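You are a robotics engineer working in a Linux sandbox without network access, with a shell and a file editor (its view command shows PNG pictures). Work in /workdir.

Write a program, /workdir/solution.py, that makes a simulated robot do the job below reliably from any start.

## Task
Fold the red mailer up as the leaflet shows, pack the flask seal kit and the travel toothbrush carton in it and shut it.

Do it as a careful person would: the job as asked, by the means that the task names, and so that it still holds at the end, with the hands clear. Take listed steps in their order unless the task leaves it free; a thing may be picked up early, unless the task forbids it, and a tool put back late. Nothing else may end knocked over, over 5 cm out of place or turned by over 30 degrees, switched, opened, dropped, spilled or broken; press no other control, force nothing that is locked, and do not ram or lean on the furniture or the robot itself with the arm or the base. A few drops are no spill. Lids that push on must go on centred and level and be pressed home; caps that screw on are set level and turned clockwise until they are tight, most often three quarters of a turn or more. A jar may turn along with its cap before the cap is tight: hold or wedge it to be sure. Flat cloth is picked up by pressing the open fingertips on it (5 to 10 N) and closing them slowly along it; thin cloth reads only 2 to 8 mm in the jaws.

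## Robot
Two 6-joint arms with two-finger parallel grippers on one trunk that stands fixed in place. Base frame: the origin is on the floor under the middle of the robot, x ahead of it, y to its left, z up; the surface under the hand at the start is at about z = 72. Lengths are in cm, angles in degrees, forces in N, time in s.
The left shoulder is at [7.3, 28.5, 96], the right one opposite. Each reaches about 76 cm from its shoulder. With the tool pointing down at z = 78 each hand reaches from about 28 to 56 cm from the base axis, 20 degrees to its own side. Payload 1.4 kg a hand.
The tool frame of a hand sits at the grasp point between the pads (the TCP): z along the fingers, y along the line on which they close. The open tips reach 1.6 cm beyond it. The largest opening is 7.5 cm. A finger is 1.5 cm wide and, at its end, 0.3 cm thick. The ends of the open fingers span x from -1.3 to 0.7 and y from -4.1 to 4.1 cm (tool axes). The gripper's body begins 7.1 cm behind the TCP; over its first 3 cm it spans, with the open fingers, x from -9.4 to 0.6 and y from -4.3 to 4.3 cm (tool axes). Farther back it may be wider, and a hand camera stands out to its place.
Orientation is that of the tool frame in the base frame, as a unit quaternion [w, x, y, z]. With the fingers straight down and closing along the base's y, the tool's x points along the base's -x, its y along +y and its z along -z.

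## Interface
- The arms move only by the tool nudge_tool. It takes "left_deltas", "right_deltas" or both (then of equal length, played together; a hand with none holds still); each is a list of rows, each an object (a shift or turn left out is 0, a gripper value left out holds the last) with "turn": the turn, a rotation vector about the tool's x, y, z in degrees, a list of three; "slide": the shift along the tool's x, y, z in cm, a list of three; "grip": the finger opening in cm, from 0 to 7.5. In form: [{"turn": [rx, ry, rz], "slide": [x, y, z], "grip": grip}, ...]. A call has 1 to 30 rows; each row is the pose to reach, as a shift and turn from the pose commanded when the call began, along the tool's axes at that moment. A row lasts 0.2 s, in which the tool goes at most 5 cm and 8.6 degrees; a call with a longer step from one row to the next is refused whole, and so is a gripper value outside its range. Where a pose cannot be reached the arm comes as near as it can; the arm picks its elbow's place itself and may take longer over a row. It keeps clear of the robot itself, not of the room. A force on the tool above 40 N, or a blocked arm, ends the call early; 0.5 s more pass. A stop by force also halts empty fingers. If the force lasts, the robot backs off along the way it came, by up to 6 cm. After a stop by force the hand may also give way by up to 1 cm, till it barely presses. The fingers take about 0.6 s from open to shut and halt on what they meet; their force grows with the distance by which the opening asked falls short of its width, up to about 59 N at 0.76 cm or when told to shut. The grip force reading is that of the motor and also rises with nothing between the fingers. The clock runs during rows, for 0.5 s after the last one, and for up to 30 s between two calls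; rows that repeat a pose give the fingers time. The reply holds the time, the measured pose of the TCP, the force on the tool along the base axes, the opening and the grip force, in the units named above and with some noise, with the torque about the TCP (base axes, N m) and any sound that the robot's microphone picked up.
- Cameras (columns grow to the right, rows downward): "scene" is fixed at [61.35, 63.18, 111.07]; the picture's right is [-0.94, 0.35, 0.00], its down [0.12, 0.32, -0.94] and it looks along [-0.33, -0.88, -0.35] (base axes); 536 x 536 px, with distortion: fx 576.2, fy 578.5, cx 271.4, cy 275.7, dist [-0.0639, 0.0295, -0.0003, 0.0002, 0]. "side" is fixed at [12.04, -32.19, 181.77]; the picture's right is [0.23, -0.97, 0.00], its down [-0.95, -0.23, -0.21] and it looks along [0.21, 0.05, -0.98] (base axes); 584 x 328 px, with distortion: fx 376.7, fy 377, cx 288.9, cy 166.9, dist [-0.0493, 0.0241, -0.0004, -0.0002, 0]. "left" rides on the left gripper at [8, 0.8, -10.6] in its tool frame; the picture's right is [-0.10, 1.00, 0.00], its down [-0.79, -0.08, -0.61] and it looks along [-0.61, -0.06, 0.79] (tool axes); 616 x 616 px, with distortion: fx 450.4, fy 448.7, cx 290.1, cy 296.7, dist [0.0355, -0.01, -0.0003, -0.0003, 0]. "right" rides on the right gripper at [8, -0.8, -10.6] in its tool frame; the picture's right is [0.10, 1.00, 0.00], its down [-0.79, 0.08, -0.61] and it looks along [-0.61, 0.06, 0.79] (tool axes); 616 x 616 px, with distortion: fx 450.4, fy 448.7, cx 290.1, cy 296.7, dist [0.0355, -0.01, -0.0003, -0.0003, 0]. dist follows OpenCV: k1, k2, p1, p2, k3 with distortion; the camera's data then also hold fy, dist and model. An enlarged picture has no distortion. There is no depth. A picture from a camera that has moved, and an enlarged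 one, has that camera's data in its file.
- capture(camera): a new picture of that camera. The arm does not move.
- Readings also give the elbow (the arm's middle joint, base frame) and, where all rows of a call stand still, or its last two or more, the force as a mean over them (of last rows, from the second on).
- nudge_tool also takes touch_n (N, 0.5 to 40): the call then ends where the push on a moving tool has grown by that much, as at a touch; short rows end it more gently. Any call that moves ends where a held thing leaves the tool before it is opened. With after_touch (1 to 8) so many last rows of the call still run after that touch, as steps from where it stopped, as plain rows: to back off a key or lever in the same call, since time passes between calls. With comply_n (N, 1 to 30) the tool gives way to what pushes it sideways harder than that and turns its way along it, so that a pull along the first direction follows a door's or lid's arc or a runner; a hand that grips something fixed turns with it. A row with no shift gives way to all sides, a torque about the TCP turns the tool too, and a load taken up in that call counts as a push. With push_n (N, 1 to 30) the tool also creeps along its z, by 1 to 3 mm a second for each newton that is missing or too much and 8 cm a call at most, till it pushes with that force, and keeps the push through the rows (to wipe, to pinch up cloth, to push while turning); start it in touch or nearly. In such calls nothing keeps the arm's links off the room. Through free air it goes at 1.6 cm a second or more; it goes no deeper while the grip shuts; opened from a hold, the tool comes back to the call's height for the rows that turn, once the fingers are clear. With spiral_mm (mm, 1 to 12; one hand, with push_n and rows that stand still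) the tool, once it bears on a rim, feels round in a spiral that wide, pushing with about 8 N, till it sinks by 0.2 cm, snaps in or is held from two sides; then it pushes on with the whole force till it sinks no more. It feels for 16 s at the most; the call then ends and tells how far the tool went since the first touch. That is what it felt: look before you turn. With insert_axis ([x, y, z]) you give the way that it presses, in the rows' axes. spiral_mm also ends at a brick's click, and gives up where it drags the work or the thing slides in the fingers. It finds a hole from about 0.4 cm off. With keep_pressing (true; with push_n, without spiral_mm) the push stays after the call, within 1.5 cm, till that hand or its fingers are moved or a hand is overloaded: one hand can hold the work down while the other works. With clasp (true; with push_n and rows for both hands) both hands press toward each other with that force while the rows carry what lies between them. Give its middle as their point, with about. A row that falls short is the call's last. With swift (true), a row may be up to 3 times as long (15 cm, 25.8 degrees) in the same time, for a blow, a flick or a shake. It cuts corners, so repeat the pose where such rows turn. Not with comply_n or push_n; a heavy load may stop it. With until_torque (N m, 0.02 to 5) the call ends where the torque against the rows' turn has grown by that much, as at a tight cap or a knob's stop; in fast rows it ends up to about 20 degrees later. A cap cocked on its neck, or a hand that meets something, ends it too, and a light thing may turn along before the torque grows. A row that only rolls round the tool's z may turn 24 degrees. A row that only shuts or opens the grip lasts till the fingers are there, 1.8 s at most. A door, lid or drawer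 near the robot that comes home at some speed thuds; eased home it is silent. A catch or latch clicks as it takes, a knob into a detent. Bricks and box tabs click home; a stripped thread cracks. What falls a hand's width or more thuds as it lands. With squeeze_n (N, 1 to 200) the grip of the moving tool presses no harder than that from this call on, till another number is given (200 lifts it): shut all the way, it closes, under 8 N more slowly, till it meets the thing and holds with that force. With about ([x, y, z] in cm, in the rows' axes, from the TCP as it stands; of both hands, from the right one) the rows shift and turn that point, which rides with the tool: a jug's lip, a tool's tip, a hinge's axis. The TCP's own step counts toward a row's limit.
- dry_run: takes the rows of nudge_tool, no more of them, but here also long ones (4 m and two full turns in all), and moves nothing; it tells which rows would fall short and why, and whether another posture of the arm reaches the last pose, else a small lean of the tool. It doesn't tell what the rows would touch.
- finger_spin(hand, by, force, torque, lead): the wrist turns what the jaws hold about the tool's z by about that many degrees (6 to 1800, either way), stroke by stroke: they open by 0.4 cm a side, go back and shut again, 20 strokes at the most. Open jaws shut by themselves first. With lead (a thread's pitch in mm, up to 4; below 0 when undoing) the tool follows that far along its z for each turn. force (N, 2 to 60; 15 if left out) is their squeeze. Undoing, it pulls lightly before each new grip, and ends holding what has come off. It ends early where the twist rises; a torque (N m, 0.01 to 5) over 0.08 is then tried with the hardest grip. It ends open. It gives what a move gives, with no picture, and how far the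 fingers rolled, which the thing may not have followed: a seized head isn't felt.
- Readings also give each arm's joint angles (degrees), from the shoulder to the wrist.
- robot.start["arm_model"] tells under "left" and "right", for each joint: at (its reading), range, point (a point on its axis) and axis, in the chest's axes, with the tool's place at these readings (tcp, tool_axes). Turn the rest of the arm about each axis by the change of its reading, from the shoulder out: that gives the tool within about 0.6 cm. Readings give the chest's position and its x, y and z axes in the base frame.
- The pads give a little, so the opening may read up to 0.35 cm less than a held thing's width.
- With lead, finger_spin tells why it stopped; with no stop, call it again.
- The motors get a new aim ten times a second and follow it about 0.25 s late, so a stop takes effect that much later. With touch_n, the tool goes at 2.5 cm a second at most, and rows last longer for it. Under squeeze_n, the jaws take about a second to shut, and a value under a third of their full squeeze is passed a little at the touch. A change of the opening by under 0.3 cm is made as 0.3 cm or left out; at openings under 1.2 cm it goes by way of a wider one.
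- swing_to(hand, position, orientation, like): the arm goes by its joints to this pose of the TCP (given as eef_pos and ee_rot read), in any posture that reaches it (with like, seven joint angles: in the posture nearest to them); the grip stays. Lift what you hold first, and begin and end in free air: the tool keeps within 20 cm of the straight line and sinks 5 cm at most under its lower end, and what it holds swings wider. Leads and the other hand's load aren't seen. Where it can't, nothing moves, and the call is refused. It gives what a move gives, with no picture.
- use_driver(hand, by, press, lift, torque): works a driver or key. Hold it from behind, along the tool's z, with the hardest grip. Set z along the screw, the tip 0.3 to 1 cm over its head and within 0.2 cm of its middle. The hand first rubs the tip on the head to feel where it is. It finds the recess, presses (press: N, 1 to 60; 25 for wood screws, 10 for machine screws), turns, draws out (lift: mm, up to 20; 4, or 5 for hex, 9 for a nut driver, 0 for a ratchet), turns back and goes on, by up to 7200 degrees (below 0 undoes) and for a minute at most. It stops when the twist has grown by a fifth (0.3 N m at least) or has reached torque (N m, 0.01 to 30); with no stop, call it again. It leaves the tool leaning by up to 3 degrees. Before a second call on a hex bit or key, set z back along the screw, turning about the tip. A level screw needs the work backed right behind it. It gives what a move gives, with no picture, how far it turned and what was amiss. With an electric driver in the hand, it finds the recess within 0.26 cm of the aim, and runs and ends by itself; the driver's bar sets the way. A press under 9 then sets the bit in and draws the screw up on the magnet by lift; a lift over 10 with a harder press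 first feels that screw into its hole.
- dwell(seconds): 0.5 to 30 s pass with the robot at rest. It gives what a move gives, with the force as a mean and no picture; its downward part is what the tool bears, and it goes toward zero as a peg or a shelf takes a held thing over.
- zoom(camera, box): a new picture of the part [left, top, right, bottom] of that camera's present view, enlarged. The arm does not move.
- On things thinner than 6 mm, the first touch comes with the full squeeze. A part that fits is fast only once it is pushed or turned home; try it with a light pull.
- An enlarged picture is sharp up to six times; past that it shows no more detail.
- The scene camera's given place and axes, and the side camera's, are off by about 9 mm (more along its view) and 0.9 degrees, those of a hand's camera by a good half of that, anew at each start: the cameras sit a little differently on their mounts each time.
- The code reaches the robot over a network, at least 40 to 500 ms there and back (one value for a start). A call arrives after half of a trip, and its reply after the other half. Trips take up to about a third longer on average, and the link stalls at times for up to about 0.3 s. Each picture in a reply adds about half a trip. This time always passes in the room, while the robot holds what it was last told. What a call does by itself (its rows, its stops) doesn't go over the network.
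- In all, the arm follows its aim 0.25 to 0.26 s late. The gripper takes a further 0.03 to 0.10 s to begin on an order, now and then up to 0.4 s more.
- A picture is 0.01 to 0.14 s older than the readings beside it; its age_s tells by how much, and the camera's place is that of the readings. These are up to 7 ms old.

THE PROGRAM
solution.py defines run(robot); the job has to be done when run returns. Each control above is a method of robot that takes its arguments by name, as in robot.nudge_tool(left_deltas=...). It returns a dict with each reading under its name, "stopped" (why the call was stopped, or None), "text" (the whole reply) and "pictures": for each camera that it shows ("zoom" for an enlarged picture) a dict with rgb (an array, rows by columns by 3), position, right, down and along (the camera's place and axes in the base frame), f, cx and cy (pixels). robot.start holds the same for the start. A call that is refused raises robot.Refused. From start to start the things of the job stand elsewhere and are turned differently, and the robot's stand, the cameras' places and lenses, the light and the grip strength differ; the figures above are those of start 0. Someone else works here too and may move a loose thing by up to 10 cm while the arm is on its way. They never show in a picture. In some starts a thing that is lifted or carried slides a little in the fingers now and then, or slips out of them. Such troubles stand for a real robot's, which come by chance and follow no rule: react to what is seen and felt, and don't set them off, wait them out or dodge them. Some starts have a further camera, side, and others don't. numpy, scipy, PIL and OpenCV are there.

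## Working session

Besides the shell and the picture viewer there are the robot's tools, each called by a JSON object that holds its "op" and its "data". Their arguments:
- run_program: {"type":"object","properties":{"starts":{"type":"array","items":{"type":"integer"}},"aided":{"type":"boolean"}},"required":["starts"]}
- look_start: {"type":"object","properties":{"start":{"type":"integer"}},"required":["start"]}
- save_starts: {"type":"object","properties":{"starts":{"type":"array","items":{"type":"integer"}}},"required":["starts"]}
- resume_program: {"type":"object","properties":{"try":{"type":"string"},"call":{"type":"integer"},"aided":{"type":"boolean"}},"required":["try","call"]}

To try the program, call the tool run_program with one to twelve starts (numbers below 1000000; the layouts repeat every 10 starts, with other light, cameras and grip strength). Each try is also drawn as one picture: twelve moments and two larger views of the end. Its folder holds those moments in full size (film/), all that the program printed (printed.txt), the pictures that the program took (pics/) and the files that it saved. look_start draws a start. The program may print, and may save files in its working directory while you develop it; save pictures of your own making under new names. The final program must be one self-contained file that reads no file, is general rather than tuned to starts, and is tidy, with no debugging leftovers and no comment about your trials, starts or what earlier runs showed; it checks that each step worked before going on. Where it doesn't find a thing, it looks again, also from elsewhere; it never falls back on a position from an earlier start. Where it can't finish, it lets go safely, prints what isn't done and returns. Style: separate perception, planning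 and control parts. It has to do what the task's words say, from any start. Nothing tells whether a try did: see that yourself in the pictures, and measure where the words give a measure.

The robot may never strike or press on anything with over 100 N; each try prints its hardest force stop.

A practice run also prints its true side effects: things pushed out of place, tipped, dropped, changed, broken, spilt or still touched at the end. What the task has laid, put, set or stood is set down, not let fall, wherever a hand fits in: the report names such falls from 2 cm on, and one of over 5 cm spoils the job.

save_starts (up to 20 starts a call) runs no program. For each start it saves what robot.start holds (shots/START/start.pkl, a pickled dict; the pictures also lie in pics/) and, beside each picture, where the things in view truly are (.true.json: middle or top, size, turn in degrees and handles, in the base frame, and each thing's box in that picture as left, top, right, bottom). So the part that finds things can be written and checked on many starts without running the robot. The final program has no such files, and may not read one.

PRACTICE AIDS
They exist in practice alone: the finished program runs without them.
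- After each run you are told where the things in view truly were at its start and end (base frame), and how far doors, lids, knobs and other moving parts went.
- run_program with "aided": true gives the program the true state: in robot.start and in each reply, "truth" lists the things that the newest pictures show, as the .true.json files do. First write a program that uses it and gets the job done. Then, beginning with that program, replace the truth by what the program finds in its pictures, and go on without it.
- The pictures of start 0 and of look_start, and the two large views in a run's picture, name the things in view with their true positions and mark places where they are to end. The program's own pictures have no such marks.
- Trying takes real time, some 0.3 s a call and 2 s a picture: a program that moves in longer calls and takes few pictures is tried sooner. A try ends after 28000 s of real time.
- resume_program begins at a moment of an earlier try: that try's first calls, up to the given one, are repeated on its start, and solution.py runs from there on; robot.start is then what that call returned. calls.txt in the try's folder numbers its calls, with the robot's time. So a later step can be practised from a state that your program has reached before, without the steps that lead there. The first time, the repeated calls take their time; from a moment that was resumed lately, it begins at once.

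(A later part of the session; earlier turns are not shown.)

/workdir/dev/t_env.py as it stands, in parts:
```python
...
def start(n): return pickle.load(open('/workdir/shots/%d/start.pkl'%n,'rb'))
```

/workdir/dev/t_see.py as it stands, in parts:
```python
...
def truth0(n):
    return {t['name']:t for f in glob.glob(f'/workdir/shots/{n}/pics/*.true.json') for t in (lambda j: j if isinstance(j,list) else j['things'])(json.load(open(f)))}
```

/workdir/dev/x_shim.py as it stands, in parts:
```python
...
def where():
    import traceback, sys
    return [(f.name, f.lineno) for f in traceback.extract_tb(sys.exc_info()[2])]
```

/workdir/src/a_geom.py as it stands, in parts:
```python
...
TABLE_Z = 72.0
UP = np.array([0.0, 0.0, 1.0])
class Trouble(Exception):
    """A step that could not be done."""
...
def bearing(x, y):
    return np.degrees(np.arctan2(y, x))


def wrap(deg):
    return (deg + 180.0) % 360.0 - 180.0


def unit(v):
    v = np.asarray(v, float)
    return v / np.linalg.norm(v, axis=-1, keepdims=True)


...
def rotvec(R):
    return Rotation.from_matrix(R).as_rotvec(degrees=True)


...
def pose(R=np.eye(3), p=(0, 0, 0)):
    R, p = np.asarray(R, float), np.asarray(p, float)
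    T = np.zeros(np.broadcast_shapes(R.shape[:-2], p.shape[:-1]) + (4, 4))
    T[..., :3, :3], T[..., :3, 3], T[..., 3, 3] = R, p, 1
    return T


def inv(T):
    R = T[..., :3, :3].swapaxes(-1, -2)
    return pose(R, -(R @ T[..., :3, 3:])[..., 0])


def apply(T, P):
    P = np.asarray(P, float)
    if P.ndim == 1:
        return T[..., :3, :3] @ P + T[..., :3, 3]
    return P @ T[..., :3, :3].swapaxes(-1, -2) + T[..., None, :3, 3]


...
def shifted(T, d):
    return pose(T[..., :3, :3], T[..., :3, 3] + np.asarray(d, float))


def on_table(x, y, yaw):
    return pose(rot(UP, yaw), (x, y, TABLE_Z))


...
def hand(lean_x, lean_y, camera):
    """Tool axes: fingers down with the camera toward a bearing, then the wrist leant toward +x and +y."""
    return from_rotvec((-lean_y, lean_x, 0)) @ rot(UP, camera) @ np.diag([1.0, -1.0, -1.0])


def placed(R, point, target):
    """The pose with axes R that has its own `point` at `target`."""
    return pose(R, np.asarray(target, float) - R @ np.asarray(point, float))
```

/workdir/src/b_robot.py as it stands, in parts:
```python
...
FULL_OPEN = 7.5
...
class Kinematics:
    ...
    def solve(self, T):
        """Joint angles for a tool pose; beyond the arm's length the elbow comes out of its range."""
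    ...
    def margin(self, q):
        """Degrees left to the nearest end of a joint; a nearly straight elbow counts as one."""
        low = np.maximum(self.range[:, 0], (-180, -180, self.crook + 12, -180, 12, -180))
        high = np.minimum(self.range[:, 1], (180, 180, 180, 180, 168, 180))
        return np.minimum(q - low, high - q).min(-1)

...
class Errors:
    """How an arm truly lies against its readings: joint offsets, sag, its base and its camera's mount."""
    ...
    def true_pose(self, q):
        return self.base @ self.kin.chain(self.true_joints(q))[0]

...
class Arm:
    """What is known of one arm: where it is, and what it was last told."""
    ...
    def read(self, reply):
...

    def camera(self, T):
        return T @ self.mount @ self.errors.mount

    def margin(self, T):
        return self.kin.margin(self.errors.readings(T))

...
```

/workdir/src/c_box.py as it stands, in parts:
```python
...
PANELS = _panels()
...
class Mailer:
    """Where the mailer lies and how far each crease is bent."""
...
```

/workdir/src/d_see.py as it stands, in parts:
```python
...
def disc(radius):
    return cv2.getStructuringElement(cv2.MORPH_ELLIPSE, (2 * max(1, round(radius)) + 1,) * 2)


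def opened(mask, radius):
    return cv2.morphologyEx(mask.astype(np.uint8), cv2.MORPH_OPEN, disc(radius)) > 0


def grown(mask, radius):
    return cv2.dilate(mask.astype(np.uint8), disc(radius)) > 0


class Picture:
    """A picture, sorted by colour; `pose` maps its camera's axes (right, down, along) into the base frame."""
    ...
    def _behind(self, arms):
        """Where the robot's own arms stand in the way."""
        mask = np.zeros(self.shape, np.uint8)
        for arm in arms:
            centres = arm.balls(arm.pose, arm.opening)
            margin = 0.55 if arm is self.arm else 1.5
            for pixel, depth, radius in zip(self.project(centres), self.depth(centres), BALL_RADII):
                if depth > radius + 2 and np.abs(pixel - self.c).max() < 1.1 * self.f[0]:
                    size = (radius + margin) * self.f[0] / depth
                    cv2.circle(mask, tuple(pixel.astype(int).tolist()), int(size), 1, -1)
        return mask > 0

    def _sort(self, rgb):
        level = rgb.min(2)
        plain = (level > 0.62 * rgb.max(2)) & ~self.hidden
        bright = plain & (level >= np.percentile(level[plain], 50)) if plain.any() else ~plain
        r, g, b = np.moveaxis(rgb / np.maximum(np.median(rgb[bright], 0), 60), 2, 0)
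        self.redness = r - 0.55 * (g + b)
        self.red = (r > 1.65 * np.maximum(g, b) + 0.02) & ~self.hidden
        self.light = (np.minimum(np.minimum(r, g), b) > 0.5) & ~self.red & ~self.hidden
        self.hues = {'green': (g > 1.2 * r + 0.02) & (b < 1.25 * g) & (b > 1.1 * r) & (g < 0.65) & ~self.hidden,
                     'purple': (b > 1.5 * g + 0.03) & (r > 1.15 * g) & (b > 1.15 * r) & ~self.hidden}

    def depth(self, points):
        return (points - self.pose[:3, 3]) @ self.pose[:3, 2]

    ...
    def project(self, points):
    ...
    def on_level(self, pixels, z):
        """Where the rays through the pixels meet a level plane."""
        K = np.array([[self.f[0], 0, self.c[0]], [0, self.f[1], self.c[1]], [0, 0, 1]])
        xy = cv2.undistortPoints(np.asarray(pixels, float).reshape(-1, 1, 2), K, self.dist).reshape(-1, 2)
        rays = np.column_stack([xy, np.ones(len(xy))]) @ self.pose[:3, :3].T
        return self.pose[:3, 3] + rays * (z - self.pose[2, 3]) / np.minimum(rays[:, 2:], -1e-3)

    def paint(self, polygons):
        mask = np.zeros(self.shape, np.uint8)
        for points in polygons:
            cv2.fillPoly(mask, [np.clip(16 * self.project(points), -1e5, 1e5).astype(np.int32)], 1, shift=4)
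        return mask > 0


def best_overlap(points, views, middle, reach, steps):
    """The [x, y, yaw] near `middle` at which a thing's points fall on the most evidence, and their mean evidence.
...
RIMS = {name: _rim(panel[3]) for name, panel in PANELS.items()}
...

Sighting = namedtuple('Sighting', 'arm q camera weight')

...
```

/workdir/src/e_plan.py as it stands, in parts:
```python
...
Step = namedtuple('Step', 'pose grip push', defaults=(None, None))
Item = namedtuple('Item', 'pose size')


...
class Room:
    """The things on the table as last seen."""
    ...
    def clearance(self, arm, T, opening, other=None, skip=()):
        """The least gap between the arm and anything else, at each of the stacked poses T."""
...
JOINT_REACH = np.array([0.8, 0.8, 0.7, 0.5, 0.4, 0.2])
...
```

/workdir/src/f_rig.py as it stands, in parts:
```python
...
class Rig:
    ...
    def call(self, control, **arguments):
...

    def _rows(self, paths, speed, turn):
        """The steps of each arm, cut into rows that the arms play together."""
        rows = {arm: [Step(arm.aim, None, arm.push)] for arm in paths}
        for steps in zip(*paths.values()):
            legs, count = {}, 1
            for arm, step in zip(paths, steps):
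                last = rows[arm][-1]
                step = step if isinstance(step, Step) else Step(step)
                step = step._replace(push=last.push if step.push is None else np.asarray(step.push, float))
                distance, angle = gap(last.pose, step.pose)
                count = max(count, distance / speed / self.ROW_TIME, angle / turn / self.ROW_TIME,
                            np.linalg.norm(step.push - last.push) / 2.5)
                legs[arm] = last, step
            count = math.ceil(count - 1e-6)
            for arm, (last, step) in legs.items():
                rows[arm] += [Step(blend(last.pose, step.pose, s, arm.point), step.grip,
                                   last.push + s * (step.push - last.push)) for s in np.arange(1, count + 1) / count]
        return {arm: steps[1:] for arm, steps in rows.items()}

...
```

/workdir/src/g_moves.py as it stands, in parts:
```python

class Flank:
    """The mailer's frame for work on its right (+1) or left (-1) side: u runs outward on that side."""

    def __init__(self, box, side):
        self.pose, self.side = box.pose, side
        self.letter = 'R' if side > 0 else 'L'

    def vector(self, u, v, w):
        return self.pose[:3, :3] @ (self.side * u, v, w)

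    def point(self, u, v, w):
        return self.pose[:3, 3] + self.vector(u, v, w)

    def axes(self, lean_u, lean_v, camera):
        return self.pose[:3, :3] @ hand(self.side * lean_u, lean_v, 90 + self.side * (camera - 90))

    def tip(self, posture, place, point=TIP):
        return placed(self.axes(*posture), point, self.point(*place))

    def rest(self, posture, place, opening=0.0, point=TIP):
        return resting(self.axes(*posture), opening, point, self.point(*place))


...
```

View /tmp/a.png

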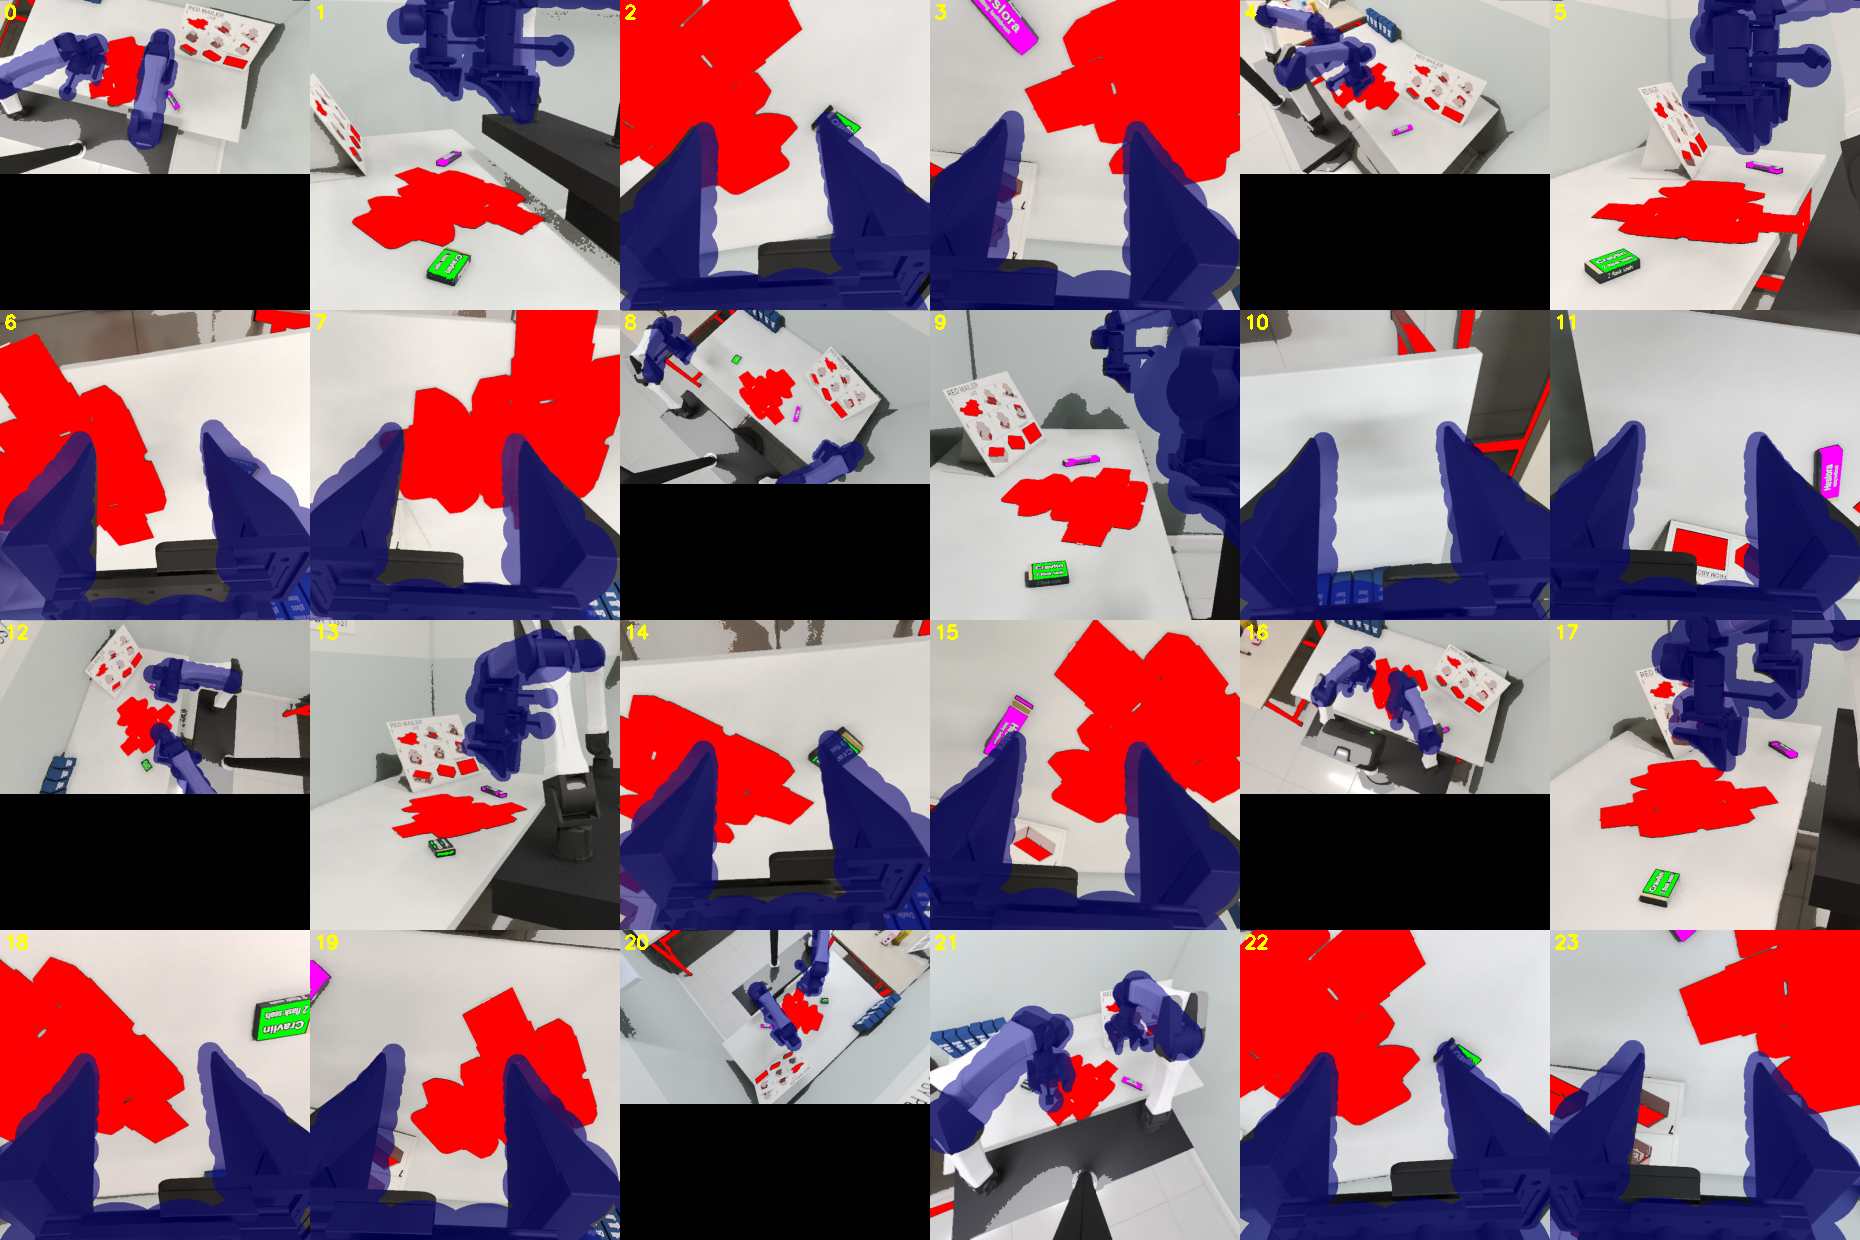

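```bash
cd /workdir; python3 - <<'E'
s=open('src/d_see.py').read()
s=s.replace("margin = 0.55 if arm is self.arm else 1.5","margin = 0.3 if arm is self.arm else 1.5")
a=s.index("        self.redness = r - 0.55"); b=s.index("    def depth(self")
s=s[:a]+'''        least, most = np.minimum(np.minimum(r, g), b), np.maximum(np.maximum(r, g), b)
        if self.arm:
            black = opened((most < 0.5) & (most < 1.22 * least + 0.03), 4)
            self.hidden |= grown(black & (cv2.distanceTransform(np.uint8(~self.hidden), cv2.DIST_L2, 3) < 60), 5)
        self.redness = r - 0.55 * (g + b)
        self.red = (r > 1.65 * np.maximum(g, b) + 0.02) & ~self.hidden
        self.light = (least > 0.5) & (least > 0.65 * most) & ~self.hidden
        self.hues = {'green': (g > 1.2 * r + 0.02) & (b < 1.25 * g) & (b > 1.1 * r) & (g < 0.65) & ~self.hidden,
                     'purple': (b > 1.5 * g + 0.03) & (r > 1.15 * g) & (b > 1.15 * r) & ~self.hidden}

'''+s[b:]
s=s.replace('''def grown(mask, radius):''','''def closed(mask, radius):
    return cv2.morphologyEx(mask.astype(np.uint8), cv2.MORPH_CLOSE, disc(radius)) > 0


def grown(mask, radius):''')
s=s.replace('''Sighting = namedtuple''','''def search_item(article, picture):
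    """The article as it lies on the table in a picture, and how well it fits (up to 1); None if it is not there."""
    count, labels, stats, centroids = cv2.connectedComponentsWithStats(np.uint8(closed(picture.hues[article.hue], 3)))
    length, width, height = article.size
    options = []
    for label in 1 + np.argsort(-stats[1:, cv2.CC_STAT_AREA])[:3]:
        spot = picture.on_level(centroids[label], TABLE_Z + height)[0]
        scale = picture.scale(spot)
        if not (15 < spot[0] < 75 and abs(spot[1]) < 70) or stats[label, cv2.CC_STAT_AREA] < 3 * scale ** 2:
            continue
        body = closed(~(picture.light | picture.red | picture.hidden), 0.5 * scale) & grown(labels == label, 2.5 * scale)
        views = [(picture, cv2.blur(body - 1.0 * ((picture.light | picture.red) & ~body), (3, 3)))]
        for size, doubt in (((length, width, height), 0.0), ((length, height, width), 0.06)):
            points = np.array(list(itertools.product(np.linspace(-0.49, 0.49, 21), np.linspace(-0.48, 0.48, 11),
                                                     (0, 1)))) * size
            place, _ = best_overlap(points[::3], views, (*spot[:2], 0), (5, 5, 90), (0.7, 0.7, 12))
            place, score = best_overlap(points, views, place, (0.9, 0.9, 10), (0.15, 0.15, 2))
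            item = Item(shifted(on_table(*place), size[2] / 2 * UP), np.array(size))
            covered = (picture.paint([outline_of(item, picture)]) & body).sum() / body.sum()
            options.append((min(score, covered) - doubt, item))
    score, item = max(options, key=lambda option: option[0], default=(0.0, None))
    return (item, score) if score > 0.25 else None


def outline_of(item, picture):
    """Those corners of an item that bound it in a picture."""
    corners = apply(item.pose, np.array(list(itertools.product((-0.5, 0.5), repeat=3))) * item.size)
    return corners[cv2.convexHull(np.float32(picture.project(corners)), returnPoints=False).ravel()]


Sighting = namedtuple''')
open('src/d_see.py','w').write(s)

s=open('src/e_plan.py').read()
s=s.replace("Item = namedtuple('Item', 'pose size')\n","")
open('src/e_plan.py','w').write(s)
s=open('src/c_box.py').read()
s+='''

Article = namedtuple('Article', 'name hue size')
Item = namedtuple('Item', 'pose size')
KIT = Article('flask seal kit', 'green', (7.5, 5.2, 1.8))
CARTON = Article('travel toothbrush carton', 'purple', (12.5, 3.2, 1.8))
'''
open('src/c_box.py','w').write(s)

s=open('src/g_moves.py').read()
s=s.replace('''class Flank:''','''GAZE = np.array([-0.36, 0.0, 0.933])


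def gazing(arm, R, target, distance):
    """Poses with axes R from which the camera has the target in the clear part of its picture, above the fingers."""
    return placed(R, arm.mount[:3, 3] + distance * GAZE, target)


def plan_view(room, arm, other, target, distance, source):
    """An easy pose from which the hand's camera sees the target, from about the direction `source`."""
    R = np.array([hand(x, y, camera) for x in range(-60, 31, 15) for y in range(-60, 61, 15)
                  for camera in range(0, 360, 30)])
    T = np.concatenate([gazing(arm, R, target, distance * k) for k in (1.0, 0.85)])
    off = np.degrees(np.arccos(np.clip(-(T[:, :3, :3] @ GAZE) @ unit(source), -1, 1)))
    travel = np.abs(arm.kin.solve(T) - arm.q) @ JOINT_REACH
    cost = off + 0.04 * travel + 2 * np.maximum(18 - arm.margin(T), 0) + np.repeat((0, 8), len(R))
    best = np.argsort(cost)[:150]
    usable = (arm.margin(T[best]) > 6) & (room.clearance(arm, T[best], FULL_OPEN, other) > 3)
    if not usable.any():
        raise Trouble('the %s hand finds no place to look from' % arm.name)
    return T[best[usable][0]]


def plan_sightings(room, arm, other, count, seed):
    """Poses that show the flat blank to the hand's camera, and that between them tell the most about the arm."""
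    rng, box = np.random.default_rng(seed), room.mailer
    rim = np.concatenate([RIMS[name][0] for name in PANELS])[::4]
    rim = apply(box.pose, rim[(np.abs(rim[:, 0]) > 10.5) | (np.abs(rim[:, 1] - 5.3) > 16.5)])
    T = np.array([gazing(arm, hand(rng.uniform(-50, 15), arm.side * rng.uniform(-15, 58), rng.uniform(0, 360)),
                         apply(box.pose, (rng.uniform(-12, 12), rng.uniform(-8, 18), 0)), rng.uniform(23, 36))
                  for _ in range(1500)])
    seen = apply(inv(arm.camera(T)), rim)
    across, down = np.moveaxis(seen[..., :2] / np.maximum(seen[..., 2:], 1), -1, 0)
    clear = (np.abs(across) < 0.55) & (down > -0.58) & (down < np.where(np.abs(across) < 0.2, 0.3, -0.15))
    T = T[(clear.mean(1) > 0.25) & (arm.margin(T) > 10)]
    T = T[room.clearance(arm, T, FULL_OPEN, other) > 5.5]
    if len(T) < count:
        raise Trouble('the %s hand cannot get a view of the blank' % arm.name)

    q = arm.kin.solve(T)
    cameras = [e.true_pose(q) @ arm.mount @ e.mount
               for e in (Errors(arm.kin, v) for v in np.vstack([0 * Errors.SPREAD, 0.1 * np.diag(Errors.SPREAD)]))]
    J = np.stack([np.hstack([(C - cameras[0])[:, :3, 3] / 0.006, rotvec((C @ inv(cameras[0]))[:, :3, :3]) / 0.012])
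                  for C in cameras[1:]], -1)
    gains, known, chosen = J.swapaxes(1, 2) @ J, np.eye(J.shape[-1]), []
    for _ in range(count):
        worth = np.linalg.slogdet(known + gains)[1]
        worth[chosen] = 0
        chosen.append(int(worth.argmax()))
        known += gains[chosen[-1]]
    tour, last = [], arm.q
    while chosen:
        tour.append(min(chosen, key=lambda i: np.abs(q[i] - last) @ JOINT_REACH))
        chosen.remove(tour[-1])
        last = q[tour[-1]]
    return T[tour]


class Flank:''',1)
open('src/g_moves.py','w').write(s)
s=open('src/b_robot.py').read()
s=s.replace('''    def camera(self, T):''','''    def recalibrate(self, errors):
        self.errors = errors
        self.pose, self.aim = errors.true_pose(self.q), errors.true_pose(self.wanted)

    def camera(self, T):''')
open('src/b_robot.py','w').write(s)
s=open('src/f_rig.py').read()
s=s.replace('''    def _rows(self''','''    def picture(self, camera):
        return Picture(self.call('capture', camera=camera)['pictures'][camera], self.arms, camera)

    def _rows(self''')
open('src/f_rig.py','w').write(s)
E
cat > /tmp/t.py <<'E'
exec(open('/workdir/dev/t_see.py').read())
ims=[]
for n in range(20):
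    st=start(n); arms=[Arm(k,st) for k in ('left','right')]
    t0=time.time(); P={k:Picture(st['pictures'][k],arms,k) for k in ('side','scene','left','right')}; t1=time.time()
    out=[]
    for art in (KIT,CARTON):
        t=truth0(n).get(art.name)
        for k,p in P.items():
            r=search_item(art,p)
            if r and t: out.append('%s%s(%.1f %.1f %.0f s%.2f%s)'%(art.name[0],k[:2],*(r[0].pose[:2,3]-t['centre'][:2]),wrap(2*(bearing(*r[0].pose[:2,0])-t['yaw']))/2,r[1],' EDGE' if r[0].size[2]>2 else ''))
    print(n,' '.join(out),'t%.1f %.1f'%(t1-t0,time.time()-t1))
room=Room(); st=start(4); L,R=[Arm(k,st) for k in ('left','right')]
for n in (0,1,4,9):
  t=truth0(n)['red mailer']; room.mailer=Mailer(*t['centre'][:2],t['yaw'])
  for a,o in ((L,R),(R,L)):
    t0=time.time(); T=plan_sightings(room,a,o,11,0); q=a.kin.solve(T); print(n,a.name,q.min(0),q.max(0),T[:,2,3].min(),time.time()-t0)
E
python3 /tmp/t.py
```

```text
0 fsc(0.9 1.5 1 s0.86) tsi(1.5 0.4 -2 s0.31 EDGE) tsc(1.2 2.3 0 s0.38) tri(-0.8 -0.0 0 s0.56) t0.2 1.0
1 fsc(-1.8 2.2 -2 s0.82) tsi(-0.9 -0.5 -1 s0.38 EDGE) t0.2 0.5
2 fsc(0.7 -0.2 5 s0.72) fle(-1.0 1.3 1 s0.71) tsi(-0.2 -0.7 -3 s0.43) tri(0.5 -0.6 1 s0.43) t0.2 1.1
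3 fsi(-0.5 -1.2 3 s0.80) fle(2.9 1.6 -3 s0.72) tsi(0.3 -0.3 2 s0.89) tsc(4.5 -7.8 -2 s0.35) tri(1.6 -0.0 2 s0.79) t0.1 0.8
4 fsi(-0.5 0.4 0 s0.51) fsc(1.0 1.6 0 s0.85) tsc(1.8 2.9 4 s0.31) tri(0.6 -1.8 2 s0.63) t0.1 0.8
5 fsi(1.0 0.0 10 s0.42 EDGE) fsc(-0.6 -2.3 2 s0.88) fle(0.6 -0.9 -2 s0.90) tsc(-2.3 -5.6 1 s0.74) tri(-0.4 1.8 -5 s0.88) t0.1 0.8
6 fsc(-2.6 1.7 5 s0.73) fri(0.6 -0.2 -5 s0.64) tsi(1.3 -0.8 2 s0.41 EDGE) tsc(-3.7 4.7 -2 s0.65) tri(-0.3 0.6 0 s0.39) t0.1 0.9
7 fsi(-0.6 -0.8 16 s0.42 EDGE) tsc(-0.8 1.3 -8 s0.36) tri(-0.8 0.0 0 s0.79) t0.1 0.6
8 fsc(-1.0 0.7 0 s0.83) fle(1.3 -0.1 2 s0.94) tsc(-0.3 -0.3 4 s0.58) t0.1 0.8
9 fsi(-26.9 -32.7 -2 s0.79) fsc(-0.0 1.4 0 s0.74) fle(-0.1 -0.0 -2 s0.85) tsi(0.5 0.1 -8 s0.43) tsc(-0.2 5.7 0 s0.69) tri(1.8 2.3 2 s0.26) t0.1 1.0
10 fsi(0.6 0.1 13 s0.60 EDGE) tsc(0.5 1.7 0 s0.34) t0.1 0.8
11 fsc(-0.8 -1.6 0 s0.81) fle(0.6 3.7 -2 s0.38) tsi(1.7 -3.4 -33 s0.51 EDGE) tri(-2.0 -1.0 3 s0.91) t0.1 0.9
12 fsi(-0.3 -2.0 13 s0.72 EDGE) fsc(0.7 1.5 3 s0.83) t0.1 0.5
13 fsc(-0.7 0.6 -1 s0.79) fle(-0.7 -1.7 3 s0.91) tsc(-1.6 2.6 0 s0.39) tri(1.9 0.4 2 s0.81) t0.1 0.8
14 fsi(0.3 0.4 2 s0.54) fsc(-0.5 1.2 6 s0.78) fle(-1.7 0.9 6 s0.63) tsi(1.8 0.4 2 s0.79) tsc(-1.1 4.9 0 s0.59) tri(-0.1 -0.2 -8 s0.31) t0.1 0.9
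15 fsc(-0.3 0.1 0 s0.95) fle(0.2 -0.6 -2 s0.86) tsi(-0.1 -0.2 1 s0.87) tsc(-1.1 0.4 3 s0.42) tri(-0.4 2.2 -3 s0.83) t0.1 0.8
16 fle(1.7 -0.5 -7 s0.41) tsc(1.5 -1.5 -12 s0.32) tri(-0.0 0.8 2 s0.34) t0.1 0.7
17 fsi(0.1 0.1 2 s0.47 EDGE) fsc(-1.7 2.1 -6 s0.79) fle(0.0 -0.7 -2 s0.33) tsc(-2.1 3.9 2 s0.40) t0.1 1.3
18 fsi(1.1 -0.1 0 s0.56) fsc(-0.8 0.1 0 s0.75) fle(0.1 2.5 0 s0.79) tsi(0.6 -0.3 0 s0.75 EDGE) tsc(-1.6 3.9 0 s0.41) t0.1 1.0
19 fsi(-0.1 -1.4 0 s0.79) fsc(1.2 0.9 2 s0.89) fle(-1.1 -1.0 0 s0.81) tsi(-0.3 -0.9 0 s0.89) tsc(2.4 -0.2 0 s0.55) t0.1 0.8
0 left [   2.62   11.62   39.99  -47.56   34.88 -105.93] [ 58.2   66.87 151.15  77.5  112.43 107.36] 82.5940707918011 0.32323431968688965
0 right [ -27.37    1.58   54.54   -7.11   38.07 -104.61] [ 48.61  52.55 156.42  77.94 108.49 107.53] 80.32157278095615 0.19642424583435059
1 left [   2.84   16.82   39.52  -48.8    36.82 -107.52] [ 60.28  67.06 145.23  67.02 134.75 104.21] 80.32769902116424 0.21126484870910645
1 right [ -32.71    8.96   46.94  -41.78   32.5  -107.83] [ 52.17  55.62 159.44  77.02 126.8  103.22] 82.10590052507185 0.279315710067749
4 left [-29.23   8.37  51.79 -30.64  34.93 -97.04] [ 55.91  63.41 152.44  66.02 131.22  99.33] 81.50191506292545 0.23504924774169922
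4 right [   2.67   12.21   38.36  -45.71   44.51 -104.3 ] [ 64.7   68.04 154.75  68.99 137.39  98.72] 80.4348059244071 0.2218914031982422
9 left [ -19.24    9.55   40.61  -40.75   39.66 -103.92] [ 55.78  62.12 151.48  75.09 132.86 107.4 ] 80.19579556041212 0.21257519721984863
9 right [   2.2    12.1    37.2   -47.88   33.14 -107.11] [ 61.77  66.45 147.8   76.23 137.02 105.67] 80.4348059244071 0.23459386825561523
```

```bash
cd /workdir; dev/lg 39 | cut -c1-130 | grep -v '^>>' | head -50; echo ...; dev/lg 43 | grep '^#' | cut -c1-110 | head -32; cat dev/e15.py dev/e16.py | head -30
```

```text
   item kit [56.2, 40.2, 72.9] -168.0 0 [7.5, 5.2, 1.8]
   item carton [42.0, -41.6, 72.9] -180.0 0 [12.5, 3.2, 1.8]
   pry 42 39.52 -0.38 [1.3, 8.2, 2.0]
   tilt 36 [43.3, 7.7, 75.2]
#11 top box 43.3 7.7 180 back=36 front=6 outerL=2 outerR=2
   tilt 7 [43.3, 8.7, 72.8]
#13 front pried box 43.3 8.7 180 back=7 outerL=1 outerR=1
    left  at [2.65, -10.0, 0.34] aim [2.56, -10.02, 0.45] F [-1.7, -0.9, -1.2] open 0.0
   tilt 7 [43.3, 8.7, 72.8]
#18 under box 43.3 8.7 180 back=7 outerL=1 outerR=1
   tilt 8 [43.3, 8.7, 72.9]
#20 let go box 43.3 8.7 180 back=8 outerL=1 outerR=1
#24 held box 43.3 8.7 180 back=9 front=16
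   sweep 58 [49.86, 4.78] -6.27
#26 swept box 43.3 8.7 180 back=9 front=52
   tilt 9 [43.3, 8.7, 73.0]
#31 front loosened box 43.3 8.7 180 back=9 front=24
#36 held box 42.9 6.3 178 back=9 front=24
    right  at [-1.05, 22.03, 0.84] aim [-1.16, 21.72, 0.9] F [-0.41, 3.09, -1.6] open 0.0
#39 under box 42.9 6.3 178 back=16 front=24 lid=2
    right  at [-0.58, 4.5, 7.0] aim [-0.58, 5.16, 5.97] F [2.48, 4.63, 2.68] open 0.0
#41 up box 42.9 6.3 178 back=96 flap=1 front=24 lid=3
   sweep 143 [128.68, 5.87] -13.41
#43 swept box 42.9 6.3 178 back=143 beL=-18 beR=-18 flap=1 front=24
#49 back done box 43.0 6.3 178 back=85 beL=-9 beR=-9 front=24
#55 held box 42.9 6.3 178 back=83 beL=-9 beR=-9 front=24
    left  at [2.63, -10.05, 0.72] aim [2.57, -10.0, 0.73] F [-6.97, -0.94, -4.3] open 0.0
#60 under box 43.0 6.3 178 back=83 beL=-9 beR=-9 front=24
   sweep 143 [135.97, 4.66] -7.52
#62 swept box 43.0 6.3 178 back=83 beL=-9 beR=-9 front=136 feL=-3 feR=-3
#68 front done box 43.0 6.3 178 back=83 beR=-9 front=81 feL=-1 feR=-1
turn right [6.97, -5.9, 5.06] [41.0, 0.0]
    right gripped at [6.1, -5.72, 3.67] aim [5.95, -5.91, 3.88] F [0.38, 1.01, 0.07] open 0.26
   tilt 1 [43.0, 6.3, 72.2]
#74 gripped box 43.0 6.3 178 back=82 beR=-9 front=80 feL=-1 feR=-1
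#80 turned box 40.6 0.0 -90 back=81 beR=-9 front=80 feL=-1 feR=-1
...
#7 held box 40.6 0.0 -90 back=81 beL=-9 beR=-9 front=80 feL=-1 feR=-1
#10 behind box 40.6 0.0 -90 back=81 beL=-9 beR=-9 front=80 feL=-1
#12 40 box 40.6 0.0 -90 back=86 beL=-9 beR=50 front=80 feL=-1 feR=-1
#14 90 box 40.6 0.0 -90 back=81 beL=-9 beR=99 front=80 feL=-1 feR=-1
#16 146 box 40.6 0.0 -90 back=58 beL=-9 beR=139 front=80 feL=-1 feR=-1
#20 beR box 40.6 -0.1 -90 back=64 beL=-9 beR=82 front=80 feL=-1 feR=-1
#26 held box 40.7 -0.1 -90 back=64 beL=-9 beR=82 front=80 feL=-1 feR=-1
#30 behind box 40.7 -0.1 -90 back=64 beL=-9 beR=82 front=80 feL=-1 feR=-1
#32 40 box 40.7 -0.1 -90 back=64 beL=-9 beR=82 front=82 feL=-1 feR=48
#34 90 box 40.7 -0.1 -90 back=64 beL=-9 beR=82 front=78 feL=-1 feR=98
#36 146 box 40.7 -0.1 -90 back=64 beL=-9 beR=82 front=60 feL=-1 feR=149
#40 feR box 40.7 -0.1 -90 back=64 beL=-9 beR=82 front=65 feL=-1 feR=89
#47 held box 40.8 -0.2 -90 back=64 beL=-9 beR=82 front=65 feL=-1 feR=89
#51 behind box 40.8 -0.2 -90 back=64 beL=-9 beR=82 front=65 feR=89
#53 40 box 40.8 -0.2 -90 back=85 beL=48 beR=82 front=65 feL=-1 feR=89
#55 90 box 40.8 -0.2 -90 back=83 beL=95 beR=82 front=65 feL=-1 feR=89
#57 146 box 40.8 -0.2 -90 back=59 beL=136 beR=82 front=65 feL=-1 feR=89
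#61 beL box 40.8 -0.2 -90 back=64 beL=81 beR=82 front=65 feL=-1 feR=89
#67 held box 40.8 -0.1 -90 back=64 beL=81 beR=82 front=66 feL=-1 feR=89
#71 behind box 40.8 -0.1 -90 back=64 beL=81 beR=82 front=66 feL=-1 feR=89
#73 40 box 41.0 -0.2 -90 back=64 beL=81 beR=82 front=66 feL=54 feR=89
#75 90 box 41.0 -0.2 -90 back=64 beL=81 beR=82 front=66 feL=93 feR=88
#77 146 box 41.0 -0.2 -90 back=64 beL=81 beR=82 front=66 feL=155 feR=89
#81 feL box 41.0 -0.2 -90 back=64 beL=81 beR=82 front=66 feL=93 feR=89
#84 ears done box 41.0 -0.1 -90 back=64 beL=81 beR=82 front=66 feL=93 feR=88

def run(robot):
    rig = begin(robot, Mailer(40.6, 0, -90, dict(front=80, back=81, back_earR=-9, back_earL=-9)), dict(kit=(56.2, 40.2, -168), carton=(42, -41.6, 180)))
    mock = robot.__class__.__name__ == 'Mock'
    def fake(**k):
        if mock: rig.room.mailer = rig.room.mailer.bent(**k)
    try:
        ears(rig, 1); ears(rig, -1); fake(back_earR=80, back_earL=80, front_earR=80, front_earL=80); rig.see('ears done')
    except Trouble as e:
        log('TROUBLE', e); rig.see('end')

def run(robot):
    rig = begin(robot, Mailer(41, -0.1, -90, dict(front=66, back=64, back_earR=82, back_earL=81, front_earR=88, front_earL=93)), dict(kit=(56.2, 40.2, -168), carton=(42, -41.6, 180)))
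    try:
        side_wall(rig, -1); side_wall(rig, 1)
    except Trouble as e:
        log('TROUBLE', e, where()); rig.see('end')
```

```bash
cd /workdir; dev/lg 56 | sed 's/be[LR]=[0-9]* //g; s/fe[LR]=[0-9]* //g; s/wing[LR]=[0-9]*//g; s/lid=[0-9]* //' | cut -c1-135 | head -70; dev/l3 1 57 | head -48
```

```text
   item kit [56.2, 40.2, 72.9] -168.0 0 [7.5, 5.2, 1.8]
   item carton [42.0, -41.6, 72.9] -180.0 0 [12.5, 3.2, 1.8]
    right gripped at [4.48, -6.6, 3.39] aim [4.6, -6.65, 3.51] F [0.75, -0.51, 0.14] open 0.25 30.7
    right  at [4.8, -5.63, 3.45] aim [4.6, -5.41, 3.82] F [0.91, -3.05, 11.38] open 0.26 30.9
#9 held box 41.1 -0.2 -90 back=65 front=86 feR=88
    left  at [-11.45, 5.8, 11.66] aim [-11.5, 6.1, 11.87] F [-1.74, 4.37, -2.4] open 0.0 45.3
   tilt 1 [41.1, -0.2, 72.3]
#12 pushed box 41.1 -0.2 -90 back=93 front=87 
#14 righted box 41.1 -0.2 -90 back=85 front=86 
   tilt 7 [40.7, -0.4, 73.2]
#19 lifted box 40.7 -0.4 -90 back=84 front=76 outerR=2
    left  at [-21.21, -1.49, 0.34] aim [-20.64, -2.0, 0.56] F [-2.8, 3.6, -1.9] open 0.0 45.7
    right  at [5.19, -5.43, 3.49] aim [4.3, -5.04, 3.82] F [2.16, -2.12, 14.47] open 0.26 30.8
#22 under box 40.9 -1.1 -91 back=83 front=88 innerL=2 outerL=5 topL=3
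    left  at [-9.62, -2.45, 11.14] aim [-10.2, -2.4, 10.69] F [-1.29, -0.09, -1.51] open 0.0 45.5
#24 a90 box 41.0 -1.2 -91 back=81 front=88 innerL=6 outerL=86 topL=7 
    left  at [-8.25, -2.34, 7.36] aim [-9.56, -2.5, 7.43] F [-2.31, -2.75, 1.64] open 7.41 0.5
#26 a175 box 41.0 -1.2 -91 back=81 front=88 innerL=13 outerL=88 topL=73 
    left  at [-9.13, -2.46, 1.62] aim [-9.75, -2.5, 2.0] F [1.79, 1.73, 2.37] open 3.63 0.2
#28 3 box 41.0 -1.2 -91 back=81 front=88 innerL=79 outerL=89 topL=81 
    left  at [-9.53, -2.48, 1.9] aim [-9.6, -2.5, 2.2] F [0.39, 0.85, -0.12] open 0.87 30.6
#30 sq box 41.0 -1.2 -91 back=81 front=88 innerL=110 outerL=90 topL=70 
#34 front free box 41.0 -1.2 -91 back=81 front=88 innerL=110 outerL=90 topL=70 
    right  at [11.42, 6.84, 11.65] aim [11.5, 6.87, 11.81] F [0.89, 4.66, -2.84] open 0.0 46.1
   tilt 1 [41.0, -1.2, 72.3]
#38 pushed box 41.0 -1.2 -92 back=84 front=87 innerL=109 outerL=90 topL=71  
    left  at [-9.6, -2.84, 2.86] aim [-9.55, -2.67, 3.0] F [1.59, 2.67, -2.13] open 1.39 0.6
   tilt 2 [40.5, -0.8, 72.8]
#40 ajar box 40.5 -0.8 -94 back=85 front=87 innerL=106 outerL=90 topL=68  
    left  at [-9.24, -2.74, 2.9] aim [-9.09, -2.47, 3.0] F [-0.15, 0.17, 0.2] open 0.9 12.9
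   tilt 1 [40.6, -0.9, 72.5]
#42 sq6 box 40.6 -0.9 -92 back=86 front=87 innerL=111 outerL=90 topL=69  
    left  at [-9.7, -2.81, 2.13] aim [-9.27, -2.26, 2.5] F [-0.47, -0.67, 15.07] open 0.91 12.8
#44 down box 40.4 -0.8 -92 back=86 front=87 innerL=107 outerL=90 topL=73  
    left  at [-9.67, -2.7, 0.52] aim [-9.17, -2.06, 2.0] F [-0.1, -0.09, 16.03] open 0.9 12.6
#46 down box 40.4 -0.8 -92 back=86 front=87 innerL=104 outerL=90 topL=76  
    left  at [-9.81, -2.74, 0.44] aim [-9.17, -2.06, 1.5] F [-0.88, -1.26, 25.08] open 0.91 13.9
#48 down box 40.4 -0.8 -92 back=86 front=87 innerL=104 outerL=90 topL=77  
    left  at [-9.67, -2.55, 0.83] aim [-9.17, -2.06, 1.5] F [0.66, 1.68, -1.49] open 3.02 0.1
#50 open box 40.5 -0.7 -92 back=86 front=86 innerL=104 outerL=90 topL=76  
>> 55 heard: click
    left  at [-9.22, -1.52, 6.62] aim [-8.96, -1.2, 6.83] F [-1.02, -2.45, 10.85] open 0.0 45.0
#56 F10 box 40.4 -0.6 -92 back=88 front=88 innerL=92 outerL=90 topL=87  
    left  at [-9.17, -1.45, 6.46] aim [-8.86, -1.1, 6.83] F [0.53, -0.32, 19.37] open 0.0 44.9
#58 F18 box 40.4 -0.6 -92 back=88 front=88 innerL=86 outerL=90 topL=94  
#62 side done box 40.5 -0.6 -93 back=88 front=88 innerL=86 outerL=90 topL=93  
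    left gripped at [-4.65, -5.04, 3.79] aim [-4.73, -5.15, 3.76] F [0.44, 0.02, 0.36] open 0.26 30.3
    left  at [-4.73, -5.27, 3.71] aim [-4.73, -5.29, 3.76] F [-0.11, 1.64, 10.82] open 0.26 31.0
   tilt 2 [40.7, -0.6, 72.4]
#70 held box 40.7 -0.6 -93 back=88 front=88 innerL=86 outerL=90 topL=93 
   tilt 6 [40.3, 0.0, 74.1]
#75 lifted box 40.3 0.0 -93 back=88 front=88 innerL=86 outerL=90 topL=93 
    right  at [21.58, -1.76, 0.38] aim [21.02, -1.97, 0.56] F [4.84, 1.26, -0.2] open 0.0 44.4
    left  at [-5.08, -5.24, 3.72] aim [-4.14, -5.0, 3.76] F [-2.49, -4.57, 16.25] open 0.26 30.9
#78 under box 40.4 0.5 -92 back=88 front=88 innerL=86 innerR=4 outerL=90 outerR=6 topL=93 topR=4 
    right  at [9.66, -2.41, 11.11] aim [10.2, -2.4, 10.69] F [1.54, -0.56, -1.72] open 0.0 45.5
   tilt 1 [40.4, 0.5, 72.2]
#80 a90 box 40.4 0.5 -92 front=89 innerL=86 innerR=6 outerL=90 outerR=88 topL=93 topR=7 
    right  at [8.22, -2.31, 7.35] aim [9.46, -2.4, 7.43] F [2.67, -3.14, 1.41] open 7.41 0.1
#82 a175 box 40.4 0.5 -92 front=89 innerL=86 innerR=13 outerL=90 outerR=88 topL=93 topR=74 
    right  at [9.27, -2.59, 1.71] aim [9.65, -2.4, 2.0] F [-0.93, -0.05, 2.5] open 3.61 0.3
#84 3 box 40.4 0.4 -92 back=88 front=88 innerL=86 innerR=65 outerL=90 outerR=89 topL=93 topR=95
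    right  at [9.57, -2.52, 2.08] aim [9.4, -2.4, 2.2] F [0.97, -0.94, -1.16] open 0.87 29.1
#86 sq box 40.5 0.4 -92 front=88 innerL=86 innerR=109 outerL=90 outerR=90 topL=93 topR=71 
    right  at [9.33, -2.47, 3.08] aim [9.4, -2.5, 3.0] F [-0.31, 1.45, -2.32] open 1.36 0.2
#88 ajar box 40.5 0.4 -92 front=88 innerL=86 innerR=109 outerL=90 outerR=90 topL=93 topR=70 
    right  at [9.51, -2.45, 3.08] aim [9.4, -2.5, 3.0] F [1.23, -0.49, -0.1] open 0.88 14.4
#90 sq6 box 40.5 0.3 -92 front=88 innerL=86 innerR=111 outerL=90 outerR=90 topL=93 topR=69 
>> 91 heard: click
    right  at [9.45, -2.61, 2.19] aim [9.3, -2.51, 2.5] F [0.01, 0.7, 15.57] open 0.94 11.5
 item kit [56.2, 40.2, 72.9] -168.0 0 [7.5, 5.2, 1.8]
 item carton [42.0, -41.6, 72.9] -180.0 0 [12.5, 3.2, 1.8]
carry kit left 7.2 [40.6, 0.1, 73.16] [-0.5, 0.0, -0.87]
 left at [-40.71, 14.13, 0.46] aim [-40.62, 14.19, 0.63] F [-0.07, -0.54, 1.22] open 5.08 12.4
#15 over box 40.6 0.1 -92 back=89 front=89 lid=-1 
 left at [-0.03, -0.1, 0.68] aim [0.05, 0.1, 0.78] F [-3.61, -2.53, 2.6] open 5.08 12.2
#20 packed box 40.6 0.1 -92 back=89 front=89 lid=-1 
 item kit [40.7, 0.2, 73.2] 178.0 0 [7.5, 5.2, 1.8]
 item carton [42.0, -41.6, 72.9] -180.0 0 [12.5, 3.2, 1.8]
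carry carton right 12.36 [40.6, 0.1, 74.96] [0.0, 0.14, -0.99]
 right at [41.59, 2.82, 0.54] aim [41.61, 2.91, 0.63] F [-0.17, -1.24, 1.02] open 3.24 9.7
#34 over box 40.6 0.1 -92 back=89 front=89 lid=-1 
 right at [-0.08, 0.07, 2.69] aim [0.03, 0.13, 2.59] F [-4.44, 3.95, 2.1] open 3.13 9.8
#39 packed box 40.6 0.1 -92 back=89 front=89 lid=-1 
 item kit [40.7, 0.2, 73.2] 178.0 0 [7.5, 5.2, 1.8]
 item carton [40.7, 0.1, 75.0] -91.0 0 [12.5, 3.2, 1.8]
 left gripped at [-4.44, -5.05, 3.68] aim [-4.6, -5.2, 3.83] F [0.27, 0.65, 0.09] open 0.26 30.2
#46 held box 40.7 0.1 -92 back=89 front=89 lid=-1 wingL=1
 right at [12.39, 7.44, 11.7] aim [12.5, 7.5, 11.75] F [0.93, 1.93, -0.6] open 0.0 45.0
#49 behind box 40.7 0.1 -92 back=89 front=89 wingR=1
 right at [11.48, 2.38, 11.75] aim [11.84, 2.73, 11.66] F [3.03, 5.29, -1.75] open 0.0 45.2
 tilt 1 [40.7, 0.0, 72.2]
#51 45 box 40.7 0.0 -92 back=91 front=90 wingR=47
 right at [8.23, 1.02, 11.99] aim [8.63, 1.5, 11.85] F [1.42, 3.24, -2.75] open 0.0 45.4
#53 95 box 40.7 0.0 -92 front=89 wingR=102
 right at [5.46, 3.76, 12.11] aim [5.52, 3.41, 11.96] F [0.72, 0.28, 0.59] open 0.0 45.6
#55 148 box 40.7 0.1 -92 flap=-1 front=89 lid=-4 wingR=152
#59 wingR box 40.7 0.1 -92 back=89 front=89 wingR=90
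 right gripped at [4.63, -5.11, 3.92] aim [4.71, -5.15, 3.94] F [-0.13, 0.5, -0.3] open 0.26 30.9
#70 held box 40.8 0.1 -92 back=89 front=90 lid=-1 wingR=90
 left at [-12.56, 7.68, 11.92] aim [-12.61, 7.61, 11.86] F [1.12, -0.66, -0.4] open 0.0 45.3
#74 behind box 40.8 0.1 -92 back=89 front=90 wingL=1 wingR=90
 left at [-11.52, 2.45, 11.73] aim [-11.84, 2.75, 11.67] F [-3.55, 6.29, -2.01] open 0.0 45.3
 tilt 1 [40.7, 0.1, 72.3]
#76 45 box 40.7 0.1 -91 front=91 wingL=45 wingR=90
 left at [-8.44, 1.6, 11.85] aim [-8.71, 1.78, 11.86] F [-2.1, 1.08, -1.34] open 0.0 45.7
#78 95 box 40.7 0.1 -91 front=90 wingL=99 wingR=90
 left at [-5.65, 4.0, 11.99] aim [-5.56, 3.63, 11.96] F [-1.39, -0.26, 0.4] open 0.0 45.6
#80 148 box 40.8 0.0 -92 flap=-1 front=90 lid=-4 wingL=146
#84 wingL box 40.8 0.0 -92 back=89 front=90 wingL=87 wingR=90
 left gripped at [-3.66, 6.35, 18.05] aim [-3.62, 6.32, 17.93] F [-0.04, -0.21, 0.0] open 0.22 35.4
#89 gripped box 40.8 0.0 -92 back=89 flap=-1 front=89 lid=-4 wingL=87 wingR=90
 left at [-3.6, 4.35, 16.9] aim [-3.62, 4.47, 16.89] F [-0.72, -0.89, 3.45] open 0.23 35.5
#91 bent box 40.9 0.0 -92 back=88 flap=73 front=89 lid=-1 wingL=87 wingR=90
#97 flap bent box 40.9 0.0 -92 back=89 flap=41 front=89 lid=-1 wingL=87 wingR=90
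 right at [9.97, 0.23, 6.32] aim [9.76, 0.81, 6.75] F [0.27, 0.81, 18.7] open 0.0 45.2
#105 held box 40.9 0.0 -92 back=89 flap=41 front=89 wingL=87 wingR=90
TROUBLE a pose is out of the left arm's reach [('run', 1273), ('shut', 1241), ('go', 605)]
```

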